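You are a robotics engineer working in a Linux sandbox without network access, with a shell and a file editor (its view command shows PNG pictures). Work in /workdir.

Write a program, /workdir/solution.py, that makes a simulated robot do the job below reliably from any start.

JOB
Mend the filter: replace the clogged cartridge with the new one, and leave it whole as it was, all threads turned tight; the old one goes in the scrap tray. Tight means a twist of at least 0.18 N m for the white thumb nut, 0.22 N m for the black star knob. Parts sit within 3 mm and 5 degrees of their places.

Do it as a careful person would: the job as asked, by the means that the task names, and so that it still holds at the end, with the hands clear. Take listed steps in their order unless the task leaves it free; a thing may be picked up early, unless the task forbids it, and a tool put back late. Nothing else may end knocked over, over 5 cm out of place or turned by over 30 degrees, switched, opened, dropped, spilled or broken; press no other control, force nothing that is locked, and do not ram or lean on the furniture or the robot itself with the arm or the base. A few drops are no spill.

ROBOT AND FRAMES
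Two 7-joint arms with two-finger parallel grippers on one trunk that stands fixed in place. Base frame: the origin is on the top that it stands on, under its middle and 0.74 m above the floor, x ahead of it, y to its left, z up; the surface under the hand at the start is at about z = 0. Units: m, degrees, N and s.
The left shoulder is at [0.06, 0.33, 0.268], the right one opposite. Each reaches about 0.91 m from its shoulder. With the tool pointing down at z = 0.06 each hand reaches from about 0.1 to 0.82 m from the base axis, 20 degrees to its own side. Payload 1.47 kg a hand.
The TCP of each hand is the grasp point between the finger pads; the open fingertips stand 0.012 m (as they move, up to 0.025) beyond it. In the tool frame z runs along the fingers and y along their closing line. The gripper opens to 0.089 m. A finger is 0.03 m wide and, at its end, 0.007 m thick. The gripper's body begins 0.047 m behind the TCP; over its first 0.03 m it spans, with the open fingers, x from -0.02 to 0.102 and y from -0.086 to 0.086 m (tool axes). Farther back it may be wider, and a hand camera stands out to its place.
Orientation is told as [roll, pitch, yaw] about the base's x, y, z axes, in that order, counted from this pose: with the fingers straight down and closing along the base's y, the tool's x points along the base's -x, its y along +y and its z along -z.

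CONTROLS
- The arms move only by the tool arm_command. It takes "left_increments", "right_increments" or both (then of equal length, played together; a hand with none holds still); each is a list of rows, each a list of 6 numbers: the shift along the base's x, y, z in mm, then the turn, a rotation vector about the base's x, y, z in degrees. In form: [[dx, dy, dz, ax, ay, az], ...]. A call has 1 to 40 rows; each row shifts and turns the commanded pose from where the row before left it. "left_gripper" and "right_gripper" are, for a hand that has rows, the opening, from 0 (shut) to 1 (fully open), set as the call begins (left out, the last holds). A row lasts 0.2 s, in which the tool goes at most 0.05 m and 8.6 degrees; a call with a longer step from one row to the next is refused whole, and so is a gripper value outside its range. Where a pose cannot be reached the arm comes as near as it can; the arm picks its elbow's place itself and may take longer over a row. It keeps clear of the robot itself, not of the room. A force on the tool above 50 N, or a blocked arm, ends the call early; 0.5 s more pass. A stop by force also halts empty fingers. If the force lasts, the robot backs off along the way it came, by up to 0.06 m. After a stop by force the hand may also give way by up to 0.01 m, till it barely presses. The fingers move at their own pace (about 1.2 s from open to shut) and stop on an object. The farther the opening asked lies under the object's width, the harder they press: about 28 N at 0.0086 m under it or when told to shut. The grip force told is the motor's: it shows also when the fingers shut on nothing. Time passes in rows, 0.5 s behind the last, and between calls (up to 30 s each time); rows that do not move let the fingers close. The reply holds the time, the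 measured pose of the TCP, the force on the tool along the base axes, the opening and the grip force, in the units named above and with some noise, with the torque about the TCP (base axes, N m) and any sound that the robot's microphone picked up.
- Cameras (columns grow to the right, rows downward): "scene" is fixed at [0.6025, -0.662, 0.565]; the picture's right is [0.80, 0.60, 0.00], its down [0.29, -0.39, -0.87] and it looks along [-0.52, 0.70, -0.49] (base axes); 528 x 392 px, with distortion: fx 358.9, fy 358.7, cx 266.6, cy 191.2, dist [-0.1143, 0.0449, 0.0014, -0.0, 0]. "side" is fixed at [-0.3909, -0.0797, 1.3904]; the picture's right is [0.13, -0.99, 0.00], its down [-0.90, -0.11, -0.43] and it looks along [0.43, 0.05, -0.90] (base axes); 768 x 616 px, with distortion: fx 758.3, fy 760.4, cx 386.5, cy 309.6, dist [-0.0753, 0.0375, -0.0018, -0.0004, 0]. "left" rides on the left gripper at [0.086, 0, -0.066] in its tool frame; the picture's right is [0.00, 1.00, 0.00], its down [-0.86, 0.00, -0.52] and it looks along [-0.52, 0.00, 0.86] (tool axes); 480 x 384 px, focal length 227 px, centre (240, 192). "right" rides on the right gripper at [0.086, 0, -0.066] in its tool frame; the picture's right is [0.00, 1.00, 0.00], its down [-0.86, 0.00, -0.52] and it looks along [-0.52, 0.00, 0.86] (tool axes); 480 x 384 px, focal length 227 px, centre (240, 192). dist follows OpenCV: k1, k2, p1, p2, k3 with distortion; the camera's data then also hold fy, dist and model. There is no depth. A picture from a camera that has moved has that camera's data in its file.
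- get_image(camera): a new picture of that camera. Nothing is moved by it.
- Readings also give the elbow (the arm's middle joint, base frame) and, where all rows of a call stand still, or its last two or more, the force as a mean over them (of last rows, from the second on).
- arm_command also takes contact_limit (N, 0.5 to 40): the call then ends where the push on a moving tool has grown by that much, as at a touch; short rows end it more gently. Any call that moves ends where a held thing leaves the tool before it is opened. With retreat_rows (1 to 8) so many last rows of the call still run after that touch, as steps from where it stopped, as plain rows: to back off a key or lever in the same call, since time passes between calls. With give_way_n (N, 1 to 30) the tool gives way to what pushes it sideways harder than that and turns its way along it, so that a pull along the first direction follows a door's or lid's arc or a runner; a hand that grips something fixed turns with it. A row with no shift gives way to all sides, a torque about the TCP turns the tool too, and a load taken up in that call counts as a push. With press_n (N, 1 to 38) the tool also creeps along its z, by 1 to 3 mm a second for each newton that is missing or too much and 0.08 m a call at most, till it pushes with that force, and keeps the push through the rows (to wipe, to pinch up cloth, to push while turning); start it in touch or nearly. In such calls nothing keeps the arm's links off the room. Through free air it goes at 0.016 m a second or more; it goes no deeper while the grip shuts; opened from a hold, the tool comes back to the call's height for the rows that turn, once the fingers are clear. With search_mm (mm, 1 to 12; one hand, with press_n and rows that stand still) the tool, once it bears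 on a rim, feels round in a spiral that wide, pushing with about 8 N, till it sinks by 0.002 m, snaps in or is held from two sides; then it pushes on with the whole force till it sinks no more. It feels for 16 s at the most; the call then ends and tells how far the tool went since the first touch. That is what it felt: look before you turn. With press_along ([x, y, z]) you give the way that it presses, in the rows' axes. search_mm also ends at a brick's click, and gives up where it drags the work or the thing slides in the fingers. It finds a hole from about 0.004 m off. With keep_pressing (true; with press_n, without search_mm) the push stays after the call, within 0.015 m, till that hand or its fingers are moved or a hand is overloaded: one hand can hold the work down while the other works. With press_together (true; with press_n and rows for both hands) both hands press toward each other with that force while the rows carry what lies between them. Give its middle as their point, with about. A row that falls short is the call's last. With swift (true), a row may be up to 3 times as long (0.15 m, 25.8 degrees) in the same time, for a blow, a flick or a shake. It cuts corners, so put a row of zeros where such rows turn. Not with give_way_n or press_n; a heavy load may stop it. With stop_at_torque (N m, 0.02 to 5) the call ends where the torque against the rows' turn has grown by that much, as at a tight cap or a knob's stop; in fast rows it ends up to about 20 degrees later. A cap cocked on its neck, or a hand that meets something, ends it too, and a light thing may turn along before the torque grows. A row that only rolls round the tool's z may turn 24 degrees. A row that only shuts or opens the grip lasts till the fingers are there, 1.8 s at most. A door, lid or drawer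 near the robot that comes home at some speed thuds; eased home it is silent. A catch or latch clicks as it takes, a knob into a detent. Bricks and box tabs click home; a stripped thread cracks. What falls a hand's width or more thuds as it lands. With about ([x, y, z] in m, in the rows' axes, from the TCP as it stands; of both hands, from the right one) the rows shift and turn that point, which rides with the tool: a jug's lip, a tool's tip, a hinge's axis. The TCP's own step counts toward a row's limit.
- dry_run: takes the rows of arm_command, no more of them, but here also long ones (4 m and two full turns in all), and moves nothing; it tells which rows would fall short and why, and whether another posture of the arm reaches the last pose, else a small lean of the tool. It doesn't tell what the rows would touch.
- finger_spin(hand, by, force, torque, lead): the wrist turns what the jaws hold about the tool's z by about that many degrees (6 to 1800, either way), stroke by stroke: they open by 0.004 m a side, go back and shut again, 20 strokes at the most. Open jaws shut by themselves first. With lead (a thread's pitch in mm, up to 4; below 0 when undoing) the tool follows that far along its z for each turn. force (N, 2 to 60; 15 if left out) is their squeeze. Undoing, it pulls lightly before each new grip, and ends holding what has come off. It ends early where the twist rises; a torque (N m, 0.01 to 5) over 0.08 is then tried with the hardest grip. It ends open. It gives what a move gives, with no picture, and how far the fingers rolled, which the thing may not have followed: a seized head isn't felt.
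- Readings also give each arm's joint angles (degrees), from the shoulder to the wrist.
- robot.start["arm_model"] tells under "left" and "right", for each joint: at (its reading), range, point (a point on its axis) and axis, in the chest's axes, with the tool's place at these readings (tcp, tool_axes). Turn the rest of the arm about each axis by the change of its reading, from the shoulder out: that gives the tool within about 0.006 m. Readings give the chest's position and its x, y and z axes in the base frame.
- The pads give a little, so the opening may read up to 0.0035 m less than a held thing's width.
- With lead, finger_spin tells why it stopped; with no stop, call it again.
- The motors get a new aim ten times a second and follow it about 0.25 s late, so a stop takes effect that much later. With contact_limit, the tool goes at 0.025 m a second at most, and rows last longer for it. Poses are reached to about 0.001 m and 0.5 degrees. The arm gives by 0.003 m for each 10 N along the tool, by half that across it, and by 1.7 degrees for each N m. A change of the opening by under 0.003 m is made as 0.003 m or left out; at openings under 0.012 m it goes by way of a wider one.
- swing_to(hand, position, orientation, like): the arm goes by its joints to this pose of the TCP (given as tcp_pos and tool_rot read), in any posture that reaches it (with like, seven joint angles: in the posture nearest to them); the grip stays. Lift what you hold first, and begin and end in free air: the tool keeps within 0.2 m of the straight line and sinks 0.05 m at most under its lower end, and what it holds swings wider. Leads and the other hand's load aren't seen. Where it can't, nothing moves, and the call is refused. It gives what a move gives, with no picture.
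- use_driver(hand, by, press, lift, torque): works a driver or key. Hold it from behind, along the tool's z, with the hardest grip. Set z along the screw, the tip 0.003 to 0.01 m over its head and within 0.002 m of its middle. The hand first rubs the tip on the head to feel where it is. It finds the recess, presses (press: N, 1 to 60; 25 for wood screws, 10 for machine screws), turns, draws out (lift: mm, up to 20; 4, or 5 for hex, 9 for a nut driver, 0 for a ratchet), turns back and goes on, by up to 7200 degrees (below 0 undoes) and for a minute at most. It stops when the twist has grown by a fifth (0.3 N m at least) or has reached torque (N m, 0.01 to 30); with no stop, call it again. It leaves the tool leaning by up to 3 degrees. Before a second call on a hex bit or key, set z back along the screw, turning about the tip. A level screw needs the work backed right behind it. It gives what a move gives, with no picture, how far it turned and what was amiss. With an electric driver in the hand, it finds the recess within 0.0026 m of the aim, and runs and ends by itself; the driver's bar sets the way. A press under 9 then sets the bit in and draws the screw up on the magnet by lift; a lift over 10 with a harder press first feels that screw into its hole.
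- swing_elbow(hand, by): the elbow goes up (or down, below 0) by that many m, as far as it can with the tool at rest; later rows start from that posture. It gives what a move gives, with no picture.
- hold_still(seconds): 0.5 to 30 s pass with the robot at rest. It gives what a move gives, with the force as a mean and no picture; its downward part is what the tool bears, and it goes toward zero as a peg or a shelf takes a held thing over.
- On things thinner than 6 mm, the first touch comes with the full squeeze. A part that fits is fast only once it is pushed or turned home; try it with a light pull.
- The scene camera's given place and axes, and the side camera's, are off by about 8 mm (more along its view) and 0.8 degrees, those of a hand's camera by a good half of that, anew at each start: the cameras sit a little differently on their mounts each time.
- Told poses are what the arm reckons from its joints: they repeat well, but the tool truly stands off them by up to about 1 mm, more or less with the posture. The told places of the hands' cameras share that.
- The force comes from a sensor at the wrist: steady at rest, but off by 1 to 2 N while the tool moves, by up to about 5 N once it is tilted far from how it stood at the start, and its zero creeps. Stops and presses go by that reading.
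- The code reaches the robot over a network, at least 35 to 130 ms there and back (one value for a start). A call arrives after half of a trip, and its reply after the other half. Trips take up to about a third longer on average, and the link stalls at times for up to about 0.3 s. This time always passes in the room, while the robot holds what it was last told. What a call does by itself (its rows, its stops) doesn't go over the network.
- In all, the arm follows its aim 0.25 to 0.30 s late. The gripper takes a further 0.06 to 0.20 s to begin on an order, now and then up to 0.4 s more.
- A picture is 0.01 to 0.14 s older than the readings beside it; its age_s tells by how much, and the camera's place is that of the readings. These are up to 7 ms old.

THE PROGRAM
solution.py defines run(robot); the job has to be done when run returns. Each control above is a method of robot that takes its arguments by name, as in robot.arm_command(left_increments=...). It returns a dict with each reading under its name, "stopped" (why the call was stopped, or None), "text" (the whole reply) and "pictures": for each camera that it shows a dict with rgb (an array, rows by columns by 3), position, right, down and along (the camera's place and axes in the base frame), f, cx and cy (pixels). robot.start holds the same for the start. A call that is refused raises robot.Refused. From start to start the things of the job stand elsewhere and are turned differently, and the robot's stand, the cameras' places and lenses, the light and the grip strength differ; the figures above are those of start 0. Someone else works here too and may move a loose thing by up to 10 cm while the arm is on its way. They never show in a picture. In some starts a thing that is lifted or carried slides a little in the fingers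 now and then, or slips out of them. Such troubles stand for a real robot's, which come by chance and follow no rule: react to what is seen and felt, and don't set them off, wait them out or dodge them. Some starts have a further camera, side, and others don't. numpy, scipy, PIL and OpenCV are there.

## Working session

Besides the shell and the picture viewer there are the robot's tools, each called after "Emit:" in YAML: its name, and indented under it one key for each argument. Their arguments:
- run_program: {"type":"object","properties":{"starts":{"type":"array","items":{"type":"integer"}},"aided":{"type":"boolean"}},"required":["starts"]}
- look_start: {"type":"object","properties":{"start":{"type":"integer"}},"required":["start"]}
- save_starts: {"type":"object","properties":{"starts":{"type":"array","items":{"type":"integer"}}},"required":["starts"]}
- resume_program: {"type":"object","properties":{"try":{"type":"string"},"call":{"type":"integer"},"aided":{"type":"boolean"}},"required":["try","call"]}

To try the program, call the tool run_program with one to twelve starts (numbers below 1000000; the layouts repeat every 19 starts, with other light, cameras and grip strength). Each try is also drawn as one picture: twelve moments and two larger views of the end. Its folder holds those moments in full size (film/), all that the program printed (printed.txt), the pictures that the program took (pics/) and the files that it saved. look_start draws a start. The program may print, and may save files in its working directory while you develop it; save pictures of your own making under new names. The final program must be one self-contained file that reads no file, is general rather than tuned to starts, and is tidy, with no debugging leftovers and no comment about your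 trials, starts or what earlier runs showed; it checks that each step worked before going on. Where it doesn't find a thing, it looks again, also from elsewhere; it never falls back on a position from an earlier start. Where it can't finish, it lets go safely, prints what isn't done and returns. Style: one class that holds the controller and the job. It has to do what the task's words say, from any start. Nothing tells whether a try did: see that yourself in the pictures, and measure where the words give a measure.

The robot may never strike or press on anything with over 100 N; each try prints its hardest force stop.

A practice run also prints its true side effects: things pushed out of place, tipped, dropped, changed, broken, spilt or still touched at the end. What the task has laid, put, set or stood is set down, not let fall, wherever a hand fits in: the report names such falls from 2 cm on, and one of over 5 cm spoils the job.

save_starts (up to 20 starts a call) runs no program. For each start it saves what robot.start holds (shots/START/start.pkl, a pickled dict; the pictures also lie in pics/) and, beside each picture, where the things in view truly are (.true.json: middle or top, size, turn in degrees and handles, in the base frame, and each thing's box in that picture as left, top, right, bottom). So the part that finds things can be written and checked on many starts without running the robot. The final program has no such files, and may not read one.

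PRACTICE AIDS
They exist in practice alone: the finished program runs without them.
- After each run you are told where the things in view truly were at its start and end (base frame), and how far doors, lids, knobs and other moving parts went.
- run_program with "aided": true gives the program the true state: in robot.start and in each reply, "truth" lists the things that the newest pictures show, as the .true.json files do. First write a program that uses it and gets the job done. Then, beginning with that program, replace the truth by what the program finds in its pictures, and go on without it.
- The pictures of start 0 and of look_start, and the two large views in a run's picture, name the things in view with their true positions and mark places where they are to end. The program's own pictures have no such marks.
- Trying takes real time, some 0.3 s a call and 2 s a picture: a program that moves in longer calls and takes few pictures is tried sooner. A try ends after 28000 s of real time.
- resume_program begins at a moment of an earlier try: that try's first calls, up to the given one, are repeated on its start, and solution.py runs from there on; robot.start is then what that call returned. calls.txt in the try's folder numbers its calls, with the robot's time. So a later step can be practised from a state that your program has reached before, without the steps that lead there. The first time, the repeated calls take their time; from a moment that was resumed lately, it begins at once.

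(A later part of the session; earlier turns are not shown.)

```bash
cd /workdir; sed -n 1,520p dev/core.py
```

```text
"""Mend the wine filter: knob, bell and nut off, swap the cartridge, everything back on, tight."""
from collections import namedtuple

import cv2
import numpy as np
from scipy.spatial import ConvexHull
from scipy.spatial.transform import Rotation

HANDS = ("left", "right")
DOWN = np.diag([-1.0, 1.0, -1.0])  # the tool's axes at roll = pitch = yaw = 0
UP = np.array([0.0, 0.0, 1.0])
STILL = [0.0] * 6
CAMERA, CAMERA_AXIS = np.array([0.086, 0, -0.066]), np.array([-0.52, 0, 0.855])  # tool frame
FULL_OPENING = 0.0888
PLAY = 0.026  # how much wider than a part the fingers open
ROD_TIP = 0.160
TRAY_FLOOR = 0.004
LEAFLET = (0.42, 0.15, 0.265)  # width, depth and height of its sloping board
ATTEMPTS = 9
GOOD_FIT = 0.3

# seat: height of the foot on the filter; grip, width: height and width of the grasp on an upright
# part; lean: of the tool, so that the palm clears the rod; catch: how far over its seat a part meets
# its thread; handle, span: height and width of the grasp on a fallen part; tilts: how it can rest.
Part = namedtuple("Part", "radius height seat grip width lean catch torque handle span tilts")
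CARTRIDGE = Part(0.028, 0.060, 0.034, 0.044, 0.055, 33, 0.0, 0.0, 0.030, 0.055, (0, 90))
PARTS = {
    "knob": Part(0.019, 0.028, 0.147, 0.033, 0.037, 0, 0.006, 0.40, 0.021, 0.037, (0, 60, 90, 180)),
    "bell": Part(0.043, 0.113, 0.034, 0.120, 0.032, 0, 0.0, 0.0, 0.110, 0.032, (0, 90)),
    "nut": Part(0.020, 0.020, 0.094, 0.0325, 0.027, 0, 0.006, 0.32, 0.008, 0.039, (0, 110, 180)),
    "old cartridge": CARTRIDGE,
    "new cartridge": CARTRIDGE,
}

WOOD, GREY, WHITE, BLACK, BLUE, PINK, YELLOW, GLASS, ANY = range(9)
# Cylinders (bottom, top, radius, colour) that make up each thing; flat ones are holes.
SHAPES = {
    "filter": [(0.004, 0.0415, 0.05, BLUE), (0.0415, 0.0415, 0.045, BLUE)],
    "knob": [(0, 0.02, 0.011, BLACK), (0.015, 0.027, 0.0177, BLACK)],
    "bell": [(0, 0.008, 0.043, GLASS), (0.006, 0.085, 0.042, GLASS), (0.093, 0.113, 0.016, BLUE),
             (0.113, 0.113, 0.003, ANY)],
    "nut": [(0, 0.004, 0.02, WHITE), (0.002, 0.02, 0.014, WHITE), (0, 0, 0.005, ANY), (0.02, 0.02, 0.005, ANY)],
    **{name: [(0, 0.005, 0.028, caps), (0.003, 0.057, 0.027, pleats), (0.055, 0.06, 0.028, caps),
              (0, 0, 0.0142, ANY), (0.06, 0.06, 0.0142, ANY)]
       for name, caps, pleats in (("old cartridge", PINK, ANY), ("new cartridge", WHITE, GREY))},
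}
# Level rings (radius, height, colour) by which a thing is first spotted: one list for each way it rests.
MARKS = {
    "filter": [[(0.047, 0.03, BLUE), (0.011, 0.135, BLUE), (0.011, 0.168, BLACK)]],
    "tray": [[(0.025, 0.01, YELLOW), (0.055, 0.015, YELLOW), (0.1, 0.015, WOOD)]],
    "knob": [[(0.004, 0.016, BLACK), (0.011, 0.016, BLACK), (0.035, 0.016, WOOD)]],
    "bell": [[(0.004, z, BLUE), (0.011, z, BLUE)] for z in (0.103, 0.043)],
    "nut": [[(0.009, 0.012, WHITE), (0.013, 0.01, WHITE), (0.034, 0.012, WOOD)]],
    "old cartridge": [[(0.01, 0.03, PINK), (0.021, 0.04, PINK)]],
    "new cartridge": [[(0.018, 0.03, GREY), (0.02, 0.05, WHITE), (0.05, 0.05, WOOD), (0.06, 0.01, WOOD)]],
}

# Balls (x, y, z, radius) that fill the hand behind its fingers, in the tool frame.
HAND_BALLS = [(0, 0, -0.075, 0.03), (0, 0.025, -0.1, 0.035), (0, -0.025, -0.1, 0.035),
              (0.084, 0, -0.068, 0.024), (0.06, 0, -0.11, 0.022), (0, 0, -0.14, 0.048),
              (0, 0, -0.18, 0.05), (0, 0, -0.225, 0.055), (0, 0, -0.27, 0.055)]
# Capsules (end, end, radius) of the robot's stand.
STAND = [((0, 0, 0), (0, 0, 0.02), 0.055), ((-0.09, 0, 0.072), (0.05, 0, 0.072), 0.032),
         ((-0.01, 0, 0.09), (-0.07, 0, 0.33), 0.03), ((-0.07, 0, 0.33), (-0.15, 0, 0.78), 0.08),
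         ((0.06, 0.33, 0), (0.06, 0.33, 0.25), 0.055), ((0.06, -0.33, 0), (0.06, -0.33, 0.25), 0.055)]
# Upright cylinders (radius, height) around the things that the arm does not move.
BOUNDS = {"filter": [(0.085, 0.008), (0.075, 0.028), (0.05, 0.042), (0.006, ROD_TIP)], "tray": [(0.088, 0.03)]}
# Points of the table to look at when something is missing.
SWEEP = [(0.25, 0.15, 0), (0.25, -0.15, 0), (0.45, 0.3, 0), (0.3, -0.45, 0), (0.05, 0.1, 0), (0.5, 0, 0)]


class FilterMender:
    def __init__(self, robot):
        self.robot = robot
        self.now = dict(robot.start)
        self.hand = "left"
        self.home = [self.tcp(hand)[:2] for hand in HANDS] + [np.array([0.06, y]) for y in (0.33, -0.33)]
        self.places = {}  # foot of each thing whose place is known
        self.spines = {name: UP for name in PARTS}  # axis of each part, from its foot to its top
        self.last_seen = {}
        self.leaflet = None  # x, y, yaw
        self.overview = []  # pictures of the whole table
        self.evidence = {hand: [] for hand in HANDS}  # equations for calibrate()
        self.mount_error = {hand: np.zeros(6) for hand in HANDS}
        self.held = None
        self.offset = self.spine = None  # foot and axis of the held part in the tool frame
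        self.lean = 0  # of the tool, when the held part is set down
        self.tight = set()
        self.setbacks = 0
        self.dice = np.random.default_rng(0)

    # ---------------------------------------------------------------- readings and plain moves

    def call(self, control, **arguments):
        try:
            reply = getattr(self.robot, control)(**arguments)
        except self.robot.Refused as refusal:
            raise RuntimeError(f"{control} was refused: {refusal}") from refusal
        self.now.update(reply)
        if self.held and self.read("opening") < PARTS[self.held].width - 0.012:
            name, self.held = self.held, None
            self.last_seen[name] = self.tcp() * [1, 1, 0]
            raise RuntimeError(f"the {name} slipped out of the fingers")
        return reply

    def read(self, what, hand=None):
        return np.array(self.now[f"{hand or self.hand}_{what}"], float)

    def tcp(self, hand=None):
        return self.read("tcp_pos", hand)

    def axes(self, hand=None):
        return Rotation.from_euler("xyz", self.read("tool_rot", hand), degrees=True).as_matrix() @ DOWN

    @staticmethod
    def facing(yaw, lean=0):
        """Tool axes for a yaw (or many), with the camera's side lowered by lean."""
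        angles = np.stack(np.broadcast_arrays(0.0, -lean, yaw), -1)
        return Rotation.from_euler("xyz", angles, degrees=True).as_matrix() @ DOWN

    @staticmethod
    def fingertip(opening):
        return 0.025 - 0.013 * (opening / FULL_OPENING) ** 3

    def rows(self, rows, **options):
        return self.call("arm_command", **{f"{self.hand}_increments": rows}, **options)["stopped"]

    def follow(self, positions, axes, **options):
        """Go through tool poses at a gentle, even pace; tells why the move was stopped, if it was."""
        positions, axes = np.vstack([self.tcp(), positions]), np.concatenate([[self.axes()], axes])
        turns = Rotation.from_matrix(axes[1:] @ axes[:-1].transpose(0, 2, 1)).as_rotvec(degrees=True)
        rows = []
        for step in np.hstack([np.diff(positions, axis=0) * 1000, turns]):
            count = int(max(np.linalg.norm(step[:3]) / 20, np.linalg.norm(step[3:]) / 7)) + 1
            rows += [(step / count).tolist()] * count
        for first in range(0, len(rows), 40):
            stopped = self.rows(rows[first:first + 40], **options)
            if stopped:
                return stopped
        return None

    def move(self, position, axes=None, **options):
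        return self.follow([position], [self.axes() if axes is None else axes], **options)

    def settle(self, position, axes):
        for _ in range(3):
            if np.linalg.norm(self.tcp() - position) > 0.0004:
                self.move(position, axes)

    def set_opening(self, opening):
        self.rows([STILL], **{f"{self.hand}_gripper": float(min(1.0, opening / FULL_OPENING))})

    # ---------------------------------------------------------------- kinematics and clearance

    def forward(self, hand, joints):
        """TCP, tool axes, joint points and joint axes for each row of joint angles."""
        model, chest = self.robot.start["arm_model"][hand], np.array(self.robot.start["chest position"])
        joints = np.atleast_2d(joints)
        turn, shift = np.tile(np.eye(3), (len(joints), 1, 1)), np.zeros((len(joints), 3))
        points, axes = [], []
        for i in range(7):
            point, axis = np.array(model["point"][i]) + chest, np.array(model["axis"][i])
            points.append(turn @ point + shift)
            axes.append(turn @ axis)
            step = Rotation.from_rotvec(np.outer(joints[:, i] - model["at"][i], axis), degrees=True).as_matrix()
            shift = shift + np.einsum("nij,nj->ni", turn, point - step @ point)
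            turn = turn @ step
        return (turn @ (model["tcp"] + chest) + shift, turn @ np.array(model["tool_axes"]).T,
                np.stack(points, 1), np.stack(axes, 1))

    def inverse(self, hand, positions, axes):
        """Elbow-up joint angles for tool poses, and the degrees left to the nearest joint limit."""
        positions, axes = np.atleast_2d(positions), np.reshape(axes, (-1, 3, 3))
        side = 1 if hand == "right" else -1
        wrist = positions - 0.25 * axes[:, :, 2] - [0.06, -0.33 * side, 0]
        bearing = np.degrees(np.arctan2(wrist[:, 1], wrist[:, 0]))
        yaw = np.degrees(np.arctan2(-axes[:, 0, 1], axes[:, 1, 1]))
        joints = np.tile([0.0, -10, 0, 120, 0, 70, 0], (len(wrist), 1))
        joints[:, 0], joints[:, 6] = side * bearing, side * (bearing - yaw) - 180
        for _ in range(25):
            tcp, reached, points, spins = self.forward(hand, joints)
            error = np.hstack([positions - tcp,
                               0.2 * Rotation.from_matrix(axes @ reached.transpose(0, 2, 1)).as_rotvec()])
            jacobian = np.concatenate([np.cross(spins, tcp[:, None] - points), 0.2 * spins], 2)
            jacobian[:, 2] = 0
            gram = jacobian.transpose(0, 2, 1) @ jacobian + 1e-5 * np.eye(6)
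            step = (jacobian @ np.linalg.solve(gram, error[..., None]))[..., 0]
            joints += np.degrees(step) * np.minimum(1, 0.4 / (np.abs(step).max(1, keepdims=True) + 1e-9))
        joints[:, 6] = (joints[:, 6] + 180) % 360 - 180
        low, high = np.array([[-150, -70, -90, 10, -100, 12, -175], [150, 100, 90, 181, 100, 170, 175]])
        room = np.minimum(joints - low, high - joints).min(1)
        return joints, np.where(np.linalg.norm(error, axis=1) < 3e-4, room, -90)

    def balls(self, hand, joints, opening, load=()):
        """Centres and radii of balls that fill the fingers, the load, the hand and the arm."""
        tcp, axes, points, _ = self.forward(hand, joints)
        fingers = [(0, side * (opening / 2 + out), z, radius) for side in (-1, 1)
                   for out, z, radius in ((0.002, 0.004, 0.014), (0.008, -0.026, 0.018), (0.018, -0.06, 0.024))]
        tool = np.array(fingers + list(load) + HAND_BALLS)
        shoulder, elbow, wrist = points[:, 1], points[:, 3], points[:, 5]
        arm = [wrist + (elbow - wrist) * t for t in (0, 0.25, 0.5, 0.75, 1)]
        arm += [shoulder + (elbow - shoulder) * t for t in (0.5, 0)]
        centres = np.concatenate([tcp[:, None] + tool[:, :3] @ axes.transpose(0, 2, 1), np.stack(arm, 1)], 1)
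        return centres, np.r_[tool[:, 3], 0.08, 0.08, 0.08, 0.09, 0.10, 0.10, 0.10]

    def gap_to_things(self, points, skip=None):
        """Distance of points from the stand and from all on the table, but for what stands at skip."""
        gap = np.full(points.shape[:-1], 1.0)
        for a, b, radius in STAND:
            line = np.subtract(b, a)
            along = np.clip((points - a) @ line / (line @ line), 0, 1)
            gap = np.minimum(gap, np.linalg.norm(points - a - along[..., None] * line, axis=-1) - radius)
        for name, foot in self.places.items():
            if skip is None or np.linalg.norm(foot[:2] - skip[:2]) > 0.015:
                spine = self.spines.get(name, UP)
                along = (points - foot) @ spine
                out = np.linalg.norm(points - foot - along[..., None] * spine, axis=-1)
                for radius, height in BOUNDS.get(name) or [PARTS[name][:2]]:
                    beyond = np.maximum(along - height, -along)
                    gap = np.minimum(gap, np.hypot((out - radius).clip(0), beyond.clip(0)))
        if self.leaflet is not None:
            width, depth, height = LEAFLET
            turn = Rotation.from_euler("z", self.leaflet[2], degrees=True).as_matrix()
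            x, y, z = np.moveaxis((points - [*self.leaflet[:2], 0]) @ turn, -1, 0)
            face = (z * depth - (y + depth / 2) * height) / np.hypot(depth, height)
            profile = np.max([face, z - height, np.abs(y - 0.022) - depth / 2 - 0.022], 0)
            gap = np.minimum(gap, np.hypot(profile.clip(0), (np.abs(x) - width / 2).clip(0)))
        return gap

    def clearance(self, hand, joints, opening, load=(), skip=None):
        """Least gap of the arm to anything known, and how far it leaves the known work area."""
        centres, radii = self.balls(hand, joints, opening, load)
        things = self.gap_to_things(centres[:, :-2], skip) - radii[:-2]
        table = (centres[..., 2] - radii)[:, 6 + len(load):]
        other = HANDS[1 - HANDS.index(hand)]
        others, other_radii = self.balls(other, self.read("joint angles", other), FULL_OPENING)
        apart = np.linalg.norm(centres[:, :, None] - others[0], axis=-1) - radii[:, None] - other_radii - 0.025
        own = np.linalg.norm(centres[:, :-7, None] - centres[:, None, -2:], axis=-1) - radii[:-7, None] - radii[-2:]
        sides = ConvexHull(self.home + [foot[:2] for foot in self.places.values()]).equations
        outside = ((centres[..., :2] @ sides[:, :2].T + sides[:, 2]).max(2) + radii).max(1)
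        return np.min([things.min(1), table.min(1), apart.min((1, 2)), own.min((1, 2))], 0), outside

    def load(self):
        if not self.held:
            return []
        part = PARTS[self.held]
        return [(*(self.offset + self.spine * part.height * share), part.radius * 1.15) for share in (0.2, 0.6)]

    # ---------------------------------------------------------------- planning

    def rate(self, hand, positions, axes, opening, rise=0.0, skip=None):
        """Cost of tool poses and of a lift from them: infinite where out of reach or blocked.

        After setbacks the costs are blurred, so that the next attempt goes another way.
        """
        lifts = np.linspace(0, rise, 3 if rise else 1)
        joints, room = self.inverse(hand, (positions + lifts[:, None, None] * UP).reshape(-1, 3),
                                    np.tile(axes, (len(lifts), 1, 1)))
        gap, outside = self.clearance(hand, joints, opening, skip=skip)
        cost = ((0.05 - gap).clip(0) / 0.01 + (20 - room).clip(0) / 8 + (outside - 0.16).clip(0) / 0.025
                + np.abs(joints[:, [4, 6]]) @ [1 / 100, 1 / 150])
        cost = np.where((room > 2) & (gap > 0.003), cost, np.inf).reshape(len(lifts), -1).max(0)
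        return cost + self.dice.random(len(cost)) * max(0, self.setbacks - 1)

    def best_yaw(self, hand, name, foot, offset=None, lean=None, rise=0.08):
        """Cost and tool axes of the best way to hold a part with its foot at a place."""
        part = PARTS[name]
        axes = self.facing(np.arange(-180.0, 180, 10), part.lean if lean is None else lean)
        positions = foot - axes @ (self.usual_offset(part) if offset is None else offset)
        cost = self.rate(hand, positions, axes, part.span + PLAY, rise, foot)
        return cost.min(), axes[cost.argmin()]

    @staticmethod
    def usual_offset(part):
        lean = np.radians(part.lean)
        return np.array([part.grip * np.sin(lean), 0, part.grip * np.cos(lean) + 0.008 * (part.lean > 0)])

    def best_grasp(self, hand, name):
        """Cost, TCP and tool axes to grasp a part as it rests, and the lean at which to set it down."""
        part, foot, spine = PARTS[name], self.places[name], self.spines[name]
        if self.is_upright(name):
            cost, axes = self.best_yaw(hand, name, foot, rise=self.rise(name))
            return cost, foot - axes @ self.usual_offset(part), axes, part.lean
        tilt, bearing = np.degrees([np.arccos(spine[2]), np.arctan2(spine[1], spine[0])])
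        turns = np.arange(0, 360, 20) if tilt > 150 else [0, 180]
        turn, lean = (values.ravel() for values in np.meshgrid(turns, np.arange(-70.0, 46, 5)))
        axes = self.facing(bearing + turn, lean)
        wanted = lean + (-90 if tilt > 150 else np.where(turn, -tilt, tilt))
        final = wanted.clip(*((-80, 60) if part.handle > 0.1 else (-70, 30)))
        miss = np.abs(final - wanted)
        final = np.where(miss > 25, lean, final)
        tip = self.fingertip(part.span)
        positions = foot + spine * part.handle - axes[:, :, 2] * (tip - 0.009)
        lowest = positions[:, 2] + tip * axes[:, 2, 2] - 0.015 * np.abs(axes[:, 2, 0])
        raised = (0.003 - lowest).clip(0)
        positions[:, 2] += raised
        cost = self.rate(hand, positions, axes, part.span + PLAY, 0.08, foot)
        cost += np.where(miss > 25, 12 + np.abs(lean) / 20, miss / 4) + raised / 0.002
        if tilt < 150:
            cost[axes[:, :, 2] @ spine > (0.1 if part.handle > 0.1 else 0.5)] = np.inf
        best = cost.argmin()
        return cost[best], positions[best], axes[best], final[best]

    def plan(self, position, axes):
        """Joint postures that lead to a pose: directly, or over a height, or by way of the middle."""
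        hand, begin = self.hand, self.read("joint angles")
        here, opening = self.tcp(), float(self.read("opening"))
        best, best_gap = None, -0.005
        for detour in (False, True):
            for height in (0.0, 0.1, 0.16, 0.22, 0.28, 0.34, 0.42, 0.5):
                stops = [([*p[:2], height], a) for p, a in ((here, self.axes()), (position, axes))
                         if p[2] < height - 0.01]
                if detour:
                    stops.insert(int(here[2] < height - 0.01), ([0.3, 0.0, max(height, 0.3)], self.facing(180.0)))
                stops.append((position, axes))
                joints, room = self.inverse(hand, [p for p, _ in stops], [a for _, a in stops])
                if room.min() < 0:
                    continue
                route = [begin]
                for goal in joints:
                    hops = int(np.max(np.abs(goal - route[-1]) / [50, 40, 60, 50, 60, 60, 120])) + 1
                    route += list(np.linspace(route[-1], goal, hops + 1)[1:])
                path = np.concatenate([np.linspace(a, b, 14) for a, b in zip(route, route[1:])])
                gap, _ = self.clearance(hand, path, opening, self.load())
                if self.forward(hand, path)[0][:, 2].min() < min(here[2], position[2]) - 0.015:
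                    continue
                if gap.min() >= min(0.03, gap[0], gap[-1]) - 0.003:
                    return route
                if gap.min() > best_gap:
                    best, best_gap = route, gap.min()
        if best is None:
            raise RuntimeError("there is no free way for the arm")
        return best

    def travel(self, position, axes):
        """Swing the empty hand to a pose; with a part in the fingers, go the same way slowly."""
        route = self.plan(np.asarray(position), axes)
        if self.held:
            route = np.concatenate([np.linspace(a, b, int(np.abs(b - a).max() / 6) + 2)[1:]
                                    for a, b in zip(route, route[1:])])
        else:
            route = route[1:]
        positions, turns = self.forward(self.hand, route)[:2]
        positions[-1], turns[-1] = position, axes
        if self.held:
            stopped = self.follow(positions, turns) or self.move(position, axes)
        else:
            for joints, tcp, turn in zip(route, positions, turns):
                angles = Rotation.from_matrix(turn @ DOWN).as_euler("xyz", degrees=True)
                stopped = self.call("swing_to", hand=self.hand, position=tcp.tolist(),
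                                    orientation=angles.tolist(), like=joints.tolist())["stopped"]
                if stopped:
                    break
        if stopped or np.linalg.norm(self.tcp() - position) > 0.01:
            raise RuntimeError(f"the arm did not get there: {stopped}")

    def rest(self):
        """Stand the arm up in front of its shoulder, out of the other's way."""
        side = 1.0 if self.hand == "left" else -1.0
        self.travel([0.29, 0.31 * side, 0.62], self.facing(90 * side))

    def use(self, hand):
        if hand != self.hand:
            self.rest()
            self.hand = hand
            self.calibrate()

    @staticmethod
    def resting_height(name, spine):
        """Height of a part's foot when it rests on the table with its axis along spine."""
        return -min(z * spine[2] - radius * np.hypot(*spine[:2]) for *ends, radius, _ in SHAPES[name] for z in ends)

    def free_spot(self):
        """Foot and tool axes to set the held part down on bare table near the filter."""
        name, middle = self.held, self.places["filter"]
        part, spine = PARTS[name], self.facing(0.0, self.lean) @ self.spine
        size = part.radius if spine[2] > 0.9 else np.hypot(part.radius, part.height)
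        grid = np.mgrid[-0.3:0.301:0.025, -0.3:0.301:0.025, 0:1].reshape(3, -1).T + middle
        away = np.linalg.norm(grid - middle, axis=1)
        gap = np.min([self.gap_to_things(grid + z * UP) for z in (0.0, part.height)], 0) - size
        cost = away / 0.04 + (0.09 - gap).clip(0) / 0.012 + self.dice.random(len(grid)) * max(0, self.setbacks - 1)
        for other in ("new cartridge", "tray"):
            if other in self.places:
                cost += (0.2 - np.linalg.norm(grid - self.places[other], axis=1)).clip(0) / 0.02
        rings = grid[:, None] + np.vstack([self.ring(size / 2), self.ring(size + 0.015, 12)])
        bare = np.max([self.share([view], rings, WOOD) for view in self.overview], 0) > 0.7
        cost[(gap < 0.035) | (away > 0.3) | ~bare] = np.inf
        best = (np.inf, None, None)
        for i in np.argsort(cost)[:60]:
            if cost[i] < best[0]:
                foot = grid[i] + self.resting_height(name, spine) * UP
                effort, axes = self.best_yaw(self.hand, name, foot, self.offset, self.lean, 0.14)
                best = min(best, (cost[i] + effort, foot, axes), key=lambda choice: choice[0])
        if best[1] is None:
            raise RuntimeError(f"there is no free place for the {name}")
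        return best[1:]

    # ---------------------------------------------------------------- pictures

    @staticmethod
    def ramp(values, zero, one):
        return np.clip((values - zero) / (one - zero), 0, 1)

    def look(self, camera=None):
        camera = camera or self.hand
        return self.develop(self.call("get_image", camera=camera)["pictures"][camera], camera)

    def look_from_afar(self):
        return [self.look(camera) for camera in self.robot.start["pictures"] if camera not in HANDS]

    def develop(self, picture, camera):
        """Add maps of colours, judged against the table's wood, and of what the fingers leave in sight."""
        mix = np.array([[1, 0, -1], [-0.5, 1, -0.5], [0.3, 0.5, 0.2]], np.float32)
        rgb = cv2.GaussianBlur(picture["rgb"].astype(np.float32), (0, 0), 0.7) + 4
        tones = np.log(rgb) @ mix.T
        lit = tones[::3, ::3].reshape(-1, 3)
        wood = np.array([0.47, 0.08, 0])
        for spread in (0.13, 0.1, 0.07, 0.07):
            weight = np.exp(-(((lit - wood) * [1, 3, 0] / spread) ** 2).sum(1)) * (abs(lit[:, 2] - 4.5) < 0.9) + 1e-9
            wood = weight @ lit / weight.sum()
        warm, green, bright = np.moveaxis(tones - wood.astype(np.float32), -1, 0)
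        ramp = self.ramp
        grey = ramp(warm, -0.06, -0.18) * ramp(warm, -0.75, -0.55) * ramp(abs(green + 0.04), 0.18, 0.1)
        colours = {
            WOOD: ramp(abs(warm), 0.19, 0.11) * ramp(abs(green), 0.07, 0.04) * ramp(bright, -1.6, -1.1),
            GREY: grey,
            WHITE: grey * ramp(bright, -1.4, -0.7),
            BLACK: np.maximum(grey * ramp(bright, 0.2, -0.4), ramp(bright, -1.2, -1.7) * ramp(warm, -0.9, -0.65)),
            BLUE: ramp(warm, -0.45, -0.7),
            PINK: ramp(green, -0.12, -0.24),
            YELLOW: ramp(warm, 0.2, 0.5) * ramp(green, 0.03, 0.15),
            GLASS: ramp(warm, -0.03, -0.12),
            ANY: np.ones_like(warm),
        }
        light = cv2.GaussianBlur(rgb[..., 1], (0, 0), 12)[..., None] + 10
        view = dict(picture, camera=camera, colours=np.dstack([colours[i] for i in range(ANY + 1)]),
                    shades=rgb @ mix.T * np.float32([1.5, 2, 1]) / light, seen=np.zeros(warm.shape, np.uint8),
                    told=(np.array(picture["position"]), np.array([picture[k] for k in ("right", "down", "along")])))
        view["seen"][1:-1, 1:-1] = 1
        if camera in HANDS:
            opening = self.read("opening", camera)
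            tip = self.fingertip(opening) + 0.002
            profile = ((-0.003, tip), (0.011, tip), (0.034, -0.035), (0.04, -0.06), (-0.003, -0.05))
            for side in (-1, 1):
                finger = np.array([(x, side * (opening / 2 + out), z) for x in (-0.02, 0.02) for out, z in profile])
                pixels = self.project(view, self.tcp(camera) + finger @ self.axes(camera).T)
                cv2.fillConvexPoly(view["seen"], cv2.convexHull(pixels.astype(np.int32)), 0)
            view["seen"][-24:] = 0
        return view

    def eye(self, view):
        """Place and axes of a picture's camera, corrected for how it sits on its mount."""
        position, frame = view["told"]
        error = self.mount_error.get(view["camera"], np.zeros(6))
        return position + error[:3] @ frame, Rotation.from_rotvec(error[3:]).as_matrix().T @ frame

    def project(self, view, points):
        position, frame = self.eye(view)
        local = (points - position) @ frame.T
        flat = local[..., :2] / local[..., 2:].clip(1e-3)
        if "dist" in view:
            square = (flat ** 2).sum(-1, keepdims=True).clip(0, 4)
            flat = flat * (1 + square * (view["dist"][0] + square * view["dist"][1]))
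        return (flat * view["f"] + [view["cx"] - 0.5, view["cy"] - 0.5]).clip(-3000, 3000).astype(np.float32)

    @staticmethod
    def sample(view, pixels, colour):
        """How well pixels show a colour, and whether they are in sight."""
        height, width = view["seen"].shape
        columns, rows = np.moveaxis(np.rint(pixels).clip(0, [width - 1, height - 1]).astype(int), -1, 0)
        return view["colours"][rows, columns, colour], view["seen"][rows, columns]

    @staticmethod
    def contrast(view, inner, outer):
        inside, outside = (cv2.remap(view["shades"], pixels, None, cv2.INTER_LINEAR) for pixels in (inner, outer))
        step = np.linalg.norm(inside - outside, axis=-1)
        return step / (step + 0.3)

    def share(self, views, points, colour):
        """How well the pictures show a colour at each group of points; little where few see it."""
        hit, total = 0, 0.3 * points.shape[-2]
        for view in views:
            fits, seen = self.sample(view, self.project(view, points), colour)
            hit, total = hit + (fits * seen).sum(-1), total + seen.sum(-1)
        return hit / total

    @staticmethod
    def ring(radius, count=8):
        angles = np.arange(count) * 2 * np.pi / count
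        return radius * np.c_[np.cos(angles), np.sin(angles), 0 * angles]

    def spots(self, views, name, around, reach):
        """The likeliest points for a thing, with how well its marks show there, the best first."""
        step = max(0.004, reach / 70)
        grid = np.mgrid[-reach:reach:step, -reach:reach:step, 0:1].reshape(3, -1).T + [*around[:2], 0]
        points, scores = [], []
        for marks in MARKS[name]:
            shares = [self.share(views, grid[:, None] + self.ring(radius) + z * UP, colour) + 0.05
                      for radius, z, colour in marks]
            points.append(grid + marks[0][1] * UP)
            taken = self.gap_to_things(points[-1], self.places.get(name)) < 0.003
            scores.append(np.prod(shares, 0) ** (1 / len(marks)) * np.where(taken, 0.6, 1))
        points, scores, found = np.vstack(points), np.concatenate(scores), []
        for _ in range(3):
            best = scores.argmax()
            near = np.linalg.norm(points - points[best], axis=1) < 0.05
            weight = (scores * near - 0.85 * scores[best]).clip(0)
            found.append((weight @ points / weight.sum(), scores[best]))
            scores = np.where(near, 1e-3, scores)
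        return found

    def outline(self, shape, eye):
        """Points, outward normals, lengths and colours of the edges that a shape shows to an eye at (x, 0, z)."""
        edges = []
        for bottom, top, radius, colour in shape:
            rim = self.ring(radius, int(radius * 900) + 14)
            pieces = [(rim + z * UP, np.cross(UP, rim) * 2 * np.pi / len(rim)) for z in {bottom, top}]
            if eye[0] > radius and top > bottom:
                count = int((top - bottom) * 250) + 1
                heights = np.outer(bottom + (np.arange(count) + 0.5) / count * (top - bottom), UP)
```

```bash
cd /workdir; sed -n 520,1040p dev/core.py
```

```text
                heights = np.outer(bottom + (np.arange(count) + 0.5) / count * (top - bottom), UP)
                for angle in np.arccos(radius / eye[0]) * np.array([-1, 1]):
                    pieces.append((heights + [radius * np.cos(angle), radius * np.sin(angle), 0],
                                   np.tile(UP * (top - bottom) / count, (count, 1))))
            points, steps = map(np.concatenate, zip(*pieces))
            rays = (eye - points) / np.linalg.norm(eye - points, axis=1, keepdims=True)
            normals = np.cross(steps, rays)
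            lengths = np.linalg.norm(normals, axis=1) + 1e-9
            normals *= (np.sign(((points - UP * (bottom + top) / 2) * normals).sum(1)) / lengths)[:, None]
            x, y, z = np.moveaxis(points[:, None] + rays[:, None] * np.geomspace(0.001, 0.1, 14)[:, None], -1, 0)
            hidden = np.any([(z > low) & (z < high) & (np.hypot(x, y) < r - 1e-4) for low, high, r, kind in shape
                             if kind != GLASS or colour == GLASS], (0, 2))
            lengths *= 0.25 if colour == GLASS else 1
            edges.append([values[~hidden] for values in (points, normals, lengths, np.full(len(points), colour))])
        return [np.concatenate(values) for values in zip(*edges)]

    def agreement(self, views, name, feet, spines, blur):
        """For poses close to the first: the length of outline that the pictures bear out, and its share."""
        hit = total = 0
        for view in views:
            sight = self.eye(view)[0] - feet
            high = (sight * spines).sum(1, keepdims=True)
            away = np.linalg.norm(sight - high * spines, axis=1, keepdims=True)
            out = (sight - high * spines) / away
            frames = np.stack([out, np.cross(spines, out), spines], 1)
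            points, normals, lengths, colours = self.outline(SHAPES[name], np.array([away[0, 0], 0, high[0, 0]]))
            pixel = np.linalg.norm(sight[0] - spines[0] * SHAPES[name][-1][1]) / view["f"]
            width = max(blur, pixel)
            within, inner, outer = (self.project(view, feet[:, None] + (points + normals * step) @ frames)
                                    for step in (-width - 3 * pixel, -width, width))
            fits, seen = self.sample(view, within, colours)
            weights = seen[0] * self.sample(view, outer[0], ANY)[1] * lengths / pixel
            hit += (self.contrast(view, inner, outer) * (0.25 + 0.75 * fits)) @ weights
            total += weights.sum()
        return hit - 0.15 * total, hit / (total + 20)

    def fit(self, views, name, foot, spine=UP, spread=(0.004, 0.004, 0), tilt=0, rounds=10):
        """Fit a thing's outline to the pictures by drawing ever closer guesses: score, quality, foot, spine."""
        reach = SHAPES[name][-1][1] - 0.01
        mean = np.r_[foot + spine * reach, spine]
        scatter = np.diag(np.r_[spread, [np.radians(tilt)] * 3] ** 2)
        for turn in range(rounds):
            guesses = self.dice.multivariate_normal(mean, scatter, 120)
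            guesses[0] = mean
            spines = guesses[:, 3:] / np.linalg.norm(guesses[:, 3:], axis=1, keepdims=True)
            feet = guesses[:, :3] - spines * reach
            blur = np.clip(0.6 * max(spread) * 0.75 ** turn, 0.0015 * (name == "knob"), 0.004)  # a star is not round
            score, quality = self.agreement(views, name, feet, spines, blur)
            best = np.argsort(-score)[:12]
            steps = guesses[best] - mean
            scatter = 0.25 * scatter + 0.75 * steps.T @ steps / len(best)
            mean = np.c_[guesses[:, :3], spines][best].mean(0)
        return score[best].mean(), quality[best].mean(), feet[best].mean(0), mean[3:] / np.linalg.norm(mean[3:])

    def leaflet_scores(self, poses, margin):
        """How well the overview shows the rim of the leaflet's board at poses (x, y, yaw)."""
        width, depth, height = LEAFLET
        across, slope = np.array([width, 0, 0]), np.array([0, depth, height])
        turns = Rotation.from_euler("z", poses[:, 2:], degrees=True).as_matrix().transpose(0, 2, 1)
        steps, ones = np.linspace(-0.8, 0.8, 6), np.ones(6)
        u, v = np.r_[steps, steps, ones, -ones], np.r_[-ones, ones, steps, steps]

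        def rim(grow):
            points = np.outer(u, across) * (0.5 + grow / width) + np.outer(v, slope) * (0.5 + grow / np.hypot(*slope[1:]))
            return (poses * [1, 1, 0] + height / 2 * UP)[:, None] + points @ turns

        inside, outside, hit, total = rim(-margin), rim(margin), 1, 4
        for view in self.overview:
            inner, outer = self.project(view, inside), self.project(view, outside)
            (white, seen), (wood, seen_too) = self.sample(view, inner, WHITE), self.sample(view, outer, WOOD)
            edge = white * np.maximum(wood, self.contrast(view, inner, outer) * (v > -1))
            hit = hit + (seen * seen_too * edge).reshape(-1, 4, 6).sum(-1)
            total = total + (seen * seen_too).reshape(-1, 4, 6).sum(-1)
        return (hit / total).prod(1) ** 0.25 * (1 - self.share(self.overview, rim(-0.04), WOOD)) ** 3

    def find_leaflet(self):
        poses = np.mgrid[-0.35:0.72:0.04, -0.56:0.57:0.04, -180:180:10].reshape(3, -1).T
        for margin in (0.035, 0.022, 0.014, 0.01, 0.008):
            scores = self.leaflet_scores(poses, margin)
            best = poses[np.argsort(-scores)[:60]]
            steps = np.mgrid[-1:2, -1:2, -1:2].reshape(3, -1).T * [0.45, 0.45, 100] * margin
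            poses = (best[:, None] + steps).reshape(-1, 3)
        return best[0], scores.max()

    # ---------------------------------------------------------------- finding things

    def best_view(self, hand, point, distance, lean, earlier=()):
        """Cost, TCP and tool axes for a clear look at a point, from another side than earlier pictures."""
        axes = self.facing(np.arange(-180.0, 180, 15), lean)
        positions = point - axes @ (CAMERA + distance * CAMERA_AXIS)
        cost = self.rate(hand, positions, axes, FULL_OPENING)
        sight = point - np.linspace(0.04, distance, 12)[:, None, None] * (axes @ CAMERA_AXIS)
        cost += (0.03 - self.gap_to_things(sight, np.asarray(point)).min(0)).clip(0) / 0.004
        for view in earlier:
            cost += 8 * (axes[:, :, 1] @ view["told"][1][0]).clip(0) ** 2
        best = cost.argmin()
        return cost[best], positions[best], axes[best]

    def look_at(self, point, distance, leans):
        """Pictures of a point from as many sides as there are leans, as far as the hand gets there."""
        views = []
        if self.read("opening") < FULL_OPENING - 0.003:
            self.set_opening(FULL_OPENING)
        for lean in leans:
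            for farther in (1.0, 1.25, 1.6):
                cost, position, axes = self.best_view(self.hand, point, distance * farther, lean, views)
                if cost < 20:
                    self.travel(position, axes)
                    views.append(self.look())
                    break
        return views

    def use_nearer_hand(self, point, distance):
        self.use(min(HANDS, key=lambda hand: self.best_view(hand, point, distance, 0)[0] + 5 * (hand != self.hand)))

    def calibrate(self, equation=None):
        """Least squares for the error of the camera's mount and the rod's place as this arm reckons it."""
        equations = self.evidence[self.hand]
        if equation is not None:
            equations.append(equation)
        if equations:
            weights = 1 / np.r_[[0.004] * 3, [np.radians(0.45)] * 3, 0.05, 0.05]
            prior = np.c_[np.diag(weights), weights * np.r_[np.zeros(6), self.places["filter"][:2]]]
            system = np.vstack([prior, *equations])
            solution = np.linalg.lstsq(system[:, :-1], system[:, -1], rcond=None)[0]
            self.mount_error[self.hand] = solution[:6]
            shift = np.r_[solution[6:], 0] - self.places["filter"]
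            for name in [*self.on_filter(), "filter"]:
                self.places[name] = self.places[name] + shift

    def sight(self, view, name, spread):
        """Learn from a picture of the filter's base, or of a part on its rod; tells whether it shows."""
        _, quality, foot, _ = self.fit([view], name, self.places[name], spread=[spread] * 3, rounds=14)
        if quality < (0.22 if name == "filter" else GOOD_FIT):
            return False
        reach = (SHAPES[name][-1][1] - 0.01) * UP
        (position, frame), (told_position, told_frame) = self.eye(view), view["told"]
        seen = frame @ (foot + reach - position)
        along = np.outer(seen, seen) / (seen @ seen)
        weights = (np.eye(3) - along) / 0.0006 + along / 0.006
        known = told_frame @ (self.places[name][2] * UP + reach - told_position) - seen
        self.calibrate(weights @ np.c_[np.eye(3), np.cross(np.eye(3), seen).T, -told_frame[:, :2], known])
        return True

    def get_bearings(self):
        """Look at the filter from three sides, to learn where this hand's camera sits and the rod stands."""
        top = [name for name in self.on_filter()[-1:] if name != "nut"]
        views = self.look_at(self.on_rod(0.12), 0.24, (0, -10, 5))
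        for spread in (0.008, 0.003):
            self.evidence[self.hand], seen = [], 0
            for view in views:
                seen += all([self.sight(view, name, spread) for name in top + ["filter"]])
        if seen < 2:
            self.evidence[self.hand], self.mount_error[self.hand] = [], np.zeros(6)
        return seen >= 2

    def survey(self):
        """Find the leaflet, the filter, the tray and the new cartridge."""
        self.overview = self.look_from_afar() + [self.look(hand) for hand in HANDS]
        for count, point in enumerate(SWEEP):
            self.use("left" if point[1] > 0 else "right")
            self.overview += self.look_at(np.array(point), 0.55, (-25, -20))
            if count == 0:
                continue
            leaflet, sure = self.find_leaflet()
            self.leaflet, self.places = leaflet if sure > 0.4 else None, {}
            found = {}
            for name in ("tray", "filter", "new cartridge"):
                spot, found[name] = self.spots(self.overview, name, (0.22, 0), 0.5)[0]
                self.places[name] = spot * [1, 1, 0]
            self.places.update({name: self.on_rod(part.seat) for name, part in PARTS.items() if name not in found})
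            if found["tray"] > 0.6 and found["filter"] > 0.3 and (sure > 0.4 or count >= 3):
                self.use(self.better_hand("old cartridge", "tray", 0))
                if self.get_bearings():
                    return
        raise RuntimeError("the filter and the tray are not both to be seen")

    def locate(self, name, view):
        """Correct a part's place by a close picture; tells whether the part was found there or nearby."""
        foot, spine = self.places[name], self.spines[name]
        if self.is_on_rod(name):
            fits = [self.fit([view], name, foot, spread=(0.0003, 0.0003, 0.003))]
        else:
            fits = [self.fit([view], name, foot, spine, tilt=0 if self.is_upright(name) else 4)]
            if self.is_upright(name) and (fits[0][1] < 0.4 or np.linalg.norm(fits[0][2] - foot) > 0.004):
                fits += [self.fit([view], name, np.r_[spot[:2], foot[2]], spread=(0.007, 0.007, 0))
                         for spot, _ in self.spots([view], name, foot, 0.14)]
        _, quality, self.places[name], self.spines[name] = max(fits, key=lambda fit: fit[1])
        if quality < GOOD_FIT:
            self.places[name] = foot
            self.forget(name)
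        return name in self.places

    def forget(self, name):
        self.last_seen[name] = self.places.pop(name) * [1, 1, 0]

    def examine(self, name, spot):
        """Look closely at a spot on the table and try every way in which a part could rest there."""
        part = PARTS[name]
        self.use_nearer_hand(spot, 0.22)
        views = self.look_at(spot, 0.22, (0, 0))
        spot = self.spots(views, name, spot, 0.04)[0][0]
        fits = []
        for tilt in np.radians(part.tilts):
            for bearing in np.radians(np.arange(0, 360, 30 if 0 < tilt < np.pi else 360)):
                spine = np.array([np.sin(tilt) * np.cos(bearing), np.sin(tilt) * np.sin(bearing), np.cos(tilt)])
                foot = np.r_[(spot - spine * min(part.handle, part.height - 0.01))[:2], self.resting_height(name, spine)]
                fits.append(self.fit(views, name, foot, spine, (0.006, 0.006, 0.002), 8, 5))
        fits.sort(key=lambda fit: -fit[0])
        return max((self.fit(views, name, foot, spine, (0.003, 0.003, 0.002), 6, 12) for _, _, foot, spine in fits[:5]),
                   key=lambda fit: fit[0])

    def examine_rod(self, name):
        """Look closely at the filter and try a part at every height of the rod."""
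        views = self.look_at(self.on_rod(0.12), 0.22, (0, 10))
        return max((self.fit(views, name, self.on_rod(height), spread=(0.001, 0.001, 0.003))
                    for height in np.arange(PARTS[name].seat, ROD_TIP + 0.005, 0.006)), key=lambda fit: fit[0])

    def search(self, name):
        """Find a part again: on the rod, near where it was last, or anywhere on the table."""
        last = self.last_seen[name]
        if np.linalg.norm(last - self.places["filter"]) < 0.08:
            _, quality, foot, _ = self.examine_rod(name)
            if quality > GOOD_FIT:
                self.places[name], self.spines[name] = self.on_rod(foot[2]), UP
                return
        tried = []
        for point, distance in [(last, 0.35)] + [(np.array(point), 0.5) for point in [last, *SWEEP]]:
            self.use_nearer_hand(point, distance)
            views = self.look_at(point, distance, (-10, -10)) + self.look_from_afar()
            for spot, sure in self.spots(views, name, point, distance):
                if sure < 0.4 or any(np.linalg.norm(spot - other) < 0.025 for other in tried):
                    continue
                tried.append(spot)
                _, quality, foot, spine = self.examine(name, spot)
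                if quality > GOOD_FIT:
                    if spine[2] > 0.97:
                        handle = foot + spine * PARTS[name].handle
                        foot, spine = np.r_[handle[:2], foot[2] if foot[2] > 0.003 else 0], UP
                    self.places[name], self.spines[name] = foot, spine
                    return
        raise LookupError(f"the {name} is nowhere to be seen")

    # ---------------------------------------------------------------- handling

    def on_rod(self, height):
        return self.places["filter"] + height * UP

    def is_on_rod(self, name):
        return np.linalg.norm((self.places[name] - self.places["filter"])[:2]) < 0.008

    def on_filter(self):
        """The parts on the rod, from the lowest to the highest."""
        names = [name for name in PARTS if name in self.places and self.is_on_rod(name)]
        return sorted(names, key=lambda name: PARTS[name].seat + PARTS[name].height)

    def is_upright(self, name):
        return self.spines[name][2] > 0.999

    def rise(self, name):
        """The lift that takes a part clear of the table, or of the rod if it is on it."""
        return ROD_TIP + 0.028 - self.places[name][2] if self.is_on_rod(name) else 0.06

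    def better_hand(self, name, goal, loyalty=3):
        part = PARTS[name]

        def cost(hand):
            total = self.best_grasp(hand, name)[0] + loyalty * (hand != self.hand)
            if goal == "tray" and self.is_upright(name):
                total += min(50, self.best_yaw(hand, name, self.places["tray"] + TRAY_FLOOR * UP)[0])
            if goal == "filter" and self.is_upright(name):
                total += min(50, self.best_yaw(hand, name, self.on_rod(part.seat), rise=0.19 - part.seat)[0])
            return total
        return min(HANDS, key=cost)

    def reach_down(self, name, position, axes):
        self.move(position, axes, contact_limit=6)
        if np.linalg.norm(self.tcp() - position) > 0.004:
            self.forget(name)
            raise RuntimeError(f"something keeps the fingers from the {name}")
        self.settle(position, axes)

    def grip(self, name, width):
        self.set_opening(0)
        if abs(self.read("opening") - width) > 0.005:
            self.forget(name)
            raise RuntimeError(f"the {name} is not between the fingers")

    def hold(self, name, position, axes, lean):
        """Note that the part is in the fingers, which were at the given pose when they shut."""
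        self.offset, self.spine = (self.places[name] - position) @ axes, self.spines[name] @ axes
        self.held, self.lean = name, lean
        self.forget(name)

    def take_off(self, name):
        """Unscrew a part if it is threaded, and lift it off the rod."""
        part, rise = PARTS[name], self.rise(name)
        cost, position, axes, lean = self.best_grasp(self.hand, name)
        if not np.isfinite(cost):
            raise RuntimeError(f"the {name} cannot be reached on the filter")
        self.set_opening(part.width + PLAY)
        self.travel([*position[:2], 0.23], axes)
        seated = abs(self.places[name][2] - part.seat) < 1e-6
        if seated:
            self.sight(self.look(), name, 0.002)
        position = self.places[name] - axes @ self.usual_offset(part)
        self.reach_down(name, position, axes)
        self.grip(name, part.width)
        if part.catch:
            if seated:
                across = axes[:2, 1] / 0.0004
                self.calibrate(np.r_[np.zeros(6), across, across @ self.tcp()[:2]])
            self.tight.discard(name)
            for _ in range(6):
                if "come off" in (self.call("finger_spin", hand=self.hand, by=-1800, lead=-1.0, force=25)["stopped"] or ""):
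                    break
            else:
                raise RuntimeError(f"the {name} does not come off its thread")
            self.grip(name, part.width)
        self.hold(name, self.places[name] - axes @ self.usual_offset(part), axes, lean)
        stopped = (self.move(self.tcp() + 0.012 * UP, contact_limit=12)
                   or self.move([*self.tcp()[:2], position[2] + rise], contact_limit=12))
        if stopped:
            raise RuntimeError(f"the {name} does not lift off: {stopped}")
        self.straighten(axes)

    def straighten(self, axes):
        """Turn the wrist back after strokes on a thread, and bring the elbow up again."""
        if abs(self.read("joint angles")[2]) > 15:
            self.move(self.tcp(), axes)
            self.call("swing_elbow", hand=self.hand, by=0.2)

    def pick_up(self, name):
        """Come down on a loose part in steps, looking each time whether it is still there."""
        part = PARTS[name]
        width = part.width if self.is_upright(name) else part.span
        cost, position, axes, lean = self.best_grasp(self.hand, name)
        if not np.isfinite(cost):
            raise RuntimeError(f"the {name} cannot be reached")
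        self.set_opening(width + PLAY)
        self.travel(position + 0.08 * UP, axes)
        for height in (0.03, 0.0, None):
            before = self.places[name] + self.spines[name] * part.handle
            if not self.locate(name, self.look()):
                raise RuntimeError(f"the {name} is no longer where it was")
            shift = self.places[name] + self.spines[name] * part.handle - before
            if np.linalg.norm(shift) > 0.015:
                raise RuntimeError(f"the {name} has been moved")
            if height is not None:
                position = position + shift * [1, 1, 0]
                self.reach_down(name, position + height * UP, axes)
            else:
                self.places[name] = self.places[name] - shift
        self.grip(name, width)
        self.hold(name, position, axes, lean)
        if self.move(self.tcp() + 0.05 * UP):
            raise RuntimeError(f"the {name} does not lift")

    def release(self, foot, rise):
        """Let go of the held part, whose foot should be at a place, and look whether it stands there."""
        name, self.held = self.held, None
        self.set_opening(PARTS[name].span + PLAY)
        self.places[name], self.spines[name] = foot, UP
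        upright = (self.axes() @ self.spine)[2] > 0.99 and self.lean == PARTS[name].lean
        self.move(self.tcp() + rise * UP)
        if upright:
            self.locate(name, self.look())
        else:
            self.forget(name)

    def set_down(self, foot, axes):
        position = foot - axes @ self.offset
        self.travel(position + 0.045 * UP, axes)
        self.move(position - 0.008 * UP, axes, contact_limit=4)
        if self.tcp()[2] > position[2] + 0.02:
            raise RuntimeError(f"something is under the {self.held}")
        self.release(foot, 0.08)

    def scrap(self):
        """Stand the held part in the tray, after a look whether the tray is still there."""
        for _ in range(4):
            foot = self.places["tray"] + TRAY_FLOOR * UP
            cost, axes = self.best_yaw(self.hand, self.held, foot, rise=0.11)
            if not np.isfinite(cost):
                raise RuntimeError("the tray cannot be reached")
            self.travel(foot - axes @ self.offset + 0.11 * UP, axes)
            spot, sure = self.spots([self.look()] + self.look_from_afar(), "tray", foot, 0.16)[0]
            if sure > 0.5:
                self.places["tray"] = spot * [1, 1, 0]
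                if np.linalg.norm((spot - foot)[:2]) < 0.025:
                    return self.set_down(self.places["tray"] + TRAY_FLOOR * UP, axes)
        raise RuntimeError("the tray is not to be seen")

    def mount(self):
        """Lower the held part over the rod onto its seat, and turn it tight if it is threaded."""
        name = self.held
        part = PARTS[name]
        rise = ROD_TIP + 0.028 - part.seat
        cost, axes = self.best_yaw(self.hand, name, self.on_rod(part.seat), rise=rise)
        if not np.isfinite(cost):
            raise RuntimeError("the filter cannot be reached")
        self.travel(self.on_rod(part.seat + rise) - axes @ self.offset, axes)
        self.check_hold()
        self.settle(self.on_rod(ROD_TIP + 0.012) - axes @ self.offset, axes)
        position = self.on_rod(part.seat + part.catch) - axes @ self.offset
        for step in range(6):
            if step % 2:
                self.rows([STILL] * 3, press_n=8, search_mm=4)
                position[:2] = self.tcp()[:2]
            else:
                self.move(position - 0.003 * UP, contact_limit=4)
            if self.tcp()[2] < position[2] + 0.0018:
                break
        else:
            raise RuntimeError(f"the {name} does not go on")
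        if part.catch:
            self.tighten()
        self.release(self.on_rod(part.seat), 0.235 - self.tcp()[2])
        self.straighten(axes)

    def check_hold(self):
        pass

    def tighten(self):
        name, self.held, top = self.held, None, self.tcp()[2]
        self.last_seen[name] = self.places["filter"]
        for share in (1, 1, 1, 1, 1, 0.75, 0.75):
            stopped = self.call("finger_spin", hand=self.hand, by=1800, lead=1.0, force=20,
                                torque=share * PARTS[name].torque)["stopped"]
            if stopped:
                break
        if "rose to the torque" not in (stopped or "") or top - self.tcp()[2] < 0.002:
            raise RuntimeError(f"the {name} does not turn tight: {stopped}")
        self.tight.add(name)
        self.held = name

    def back_off(self):
        """After a setback: open an empty hand, and lift it or its load straight up and clear."""
        near_rod = np.linalg.norm((self.tcp() - self.places["filter"])[:2]) < 0.05
        if not self.held and self.read("opening") < 0.05:
            self.set_opening(0.065)
        lowest = self.tcp() + self.axes() @ (self.offset if self.held else 0.025 * UP)
        rise = (ROD_TIP + 0.03 if near_rod else 0.07) - lowest[2]
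        if rise > 0.005 and self.move(self.tcp() + rise * UP, contact_limit=15) and self.held and near_rod:
            self.held = None
            self.set_opening(0.075)
            self.move([*self.tcp()[:2], 0.235], contact_limit=15)

    # ---------------------------------------------------------------- the job

    def has_arrived(self, name, goal):
        part, foot = PARTS[name], self.places[name]
        middle = foot + self.spines[name] * part.height / 2
        if goal == "tray":
            return np.linalg.norm((middle - self.places["tray"])[:2]) < 0.05
        if goal == "table":
            return self.is_upright(name) and np.linalg.norm((foot - self.places["filter"])[:2]) > 0.09 + part.radius
        return self.is_on_rod(name) and abs(foot[2] - part.seat) < 0.003 and (not part.catch or name in self.tight)

    def bring(self, name, goal):
        """Get a part onto the table, into the tray or onto the filter, from wherever it turns out to be."""
        self.setbacks, trouble = 0, None
        for _ in range(ATTEMPTS):
            try:
                if trouble:
                    self.back_off()
                    trouble = None
                if self.held:
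                    self.set_down(*self.free_spot())
                if name not in self.places:
                    self.search(name)
                if self.has_arrived(name, goal):
                    return
                self.use(self.better_hand(name, goal))
                if not self.evidence[self.hand] and not self.get_bearings():
                    raise RuntimeError("the filter is not to be seen")
                upright = self.is_upright(name)
                if self.is_on_rod(name):
                    self.take_off(name)
                else:
                    self.pick_up(name)
                if upright and goal == "tray":
                    self.scrap()
                elif upright and goal == "filter":
                    self.mount()
                else:
                    self.set_down(*self.free_spot())
            except RuntimeError as error:
                self.setbacks, trouble = self.setbacks + 1, error
        raise LookupError(f"the {name} could not be brought to the {goal}: {trouble}")

    def work(self):
        steps = [("knob", "table"), ("bell", "table"), ("nut", "table"), ("old cartridge", "tray"),
                 ("new cartridge", "filter"), ("nut", "filter"), ("bell", "filter"), ("knob", "filter")]
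        try:
            self.survey()
            while steps:
                self.bring(*steps[0])
                steps.pop(0)
        except (RuntimeError, LookupError) as error:
            print(f"Stopped: {error}. Not done: " + ", ".join(f"{name} to the {goal}" for name, goal in steps))
        self.leave()

    def leave(self):
        """Put down what is still held and take the hand away."""
        try:
            if "filter" in self.places:
                self.back_off()
            if self.held:
                self.set_down(*self.free_spot())
            self.rest()
        except RuntimeError as error:
            print(f"The arm is not back at rest: {error}")


def run(robot):
    FilterMender(robot).work()
```

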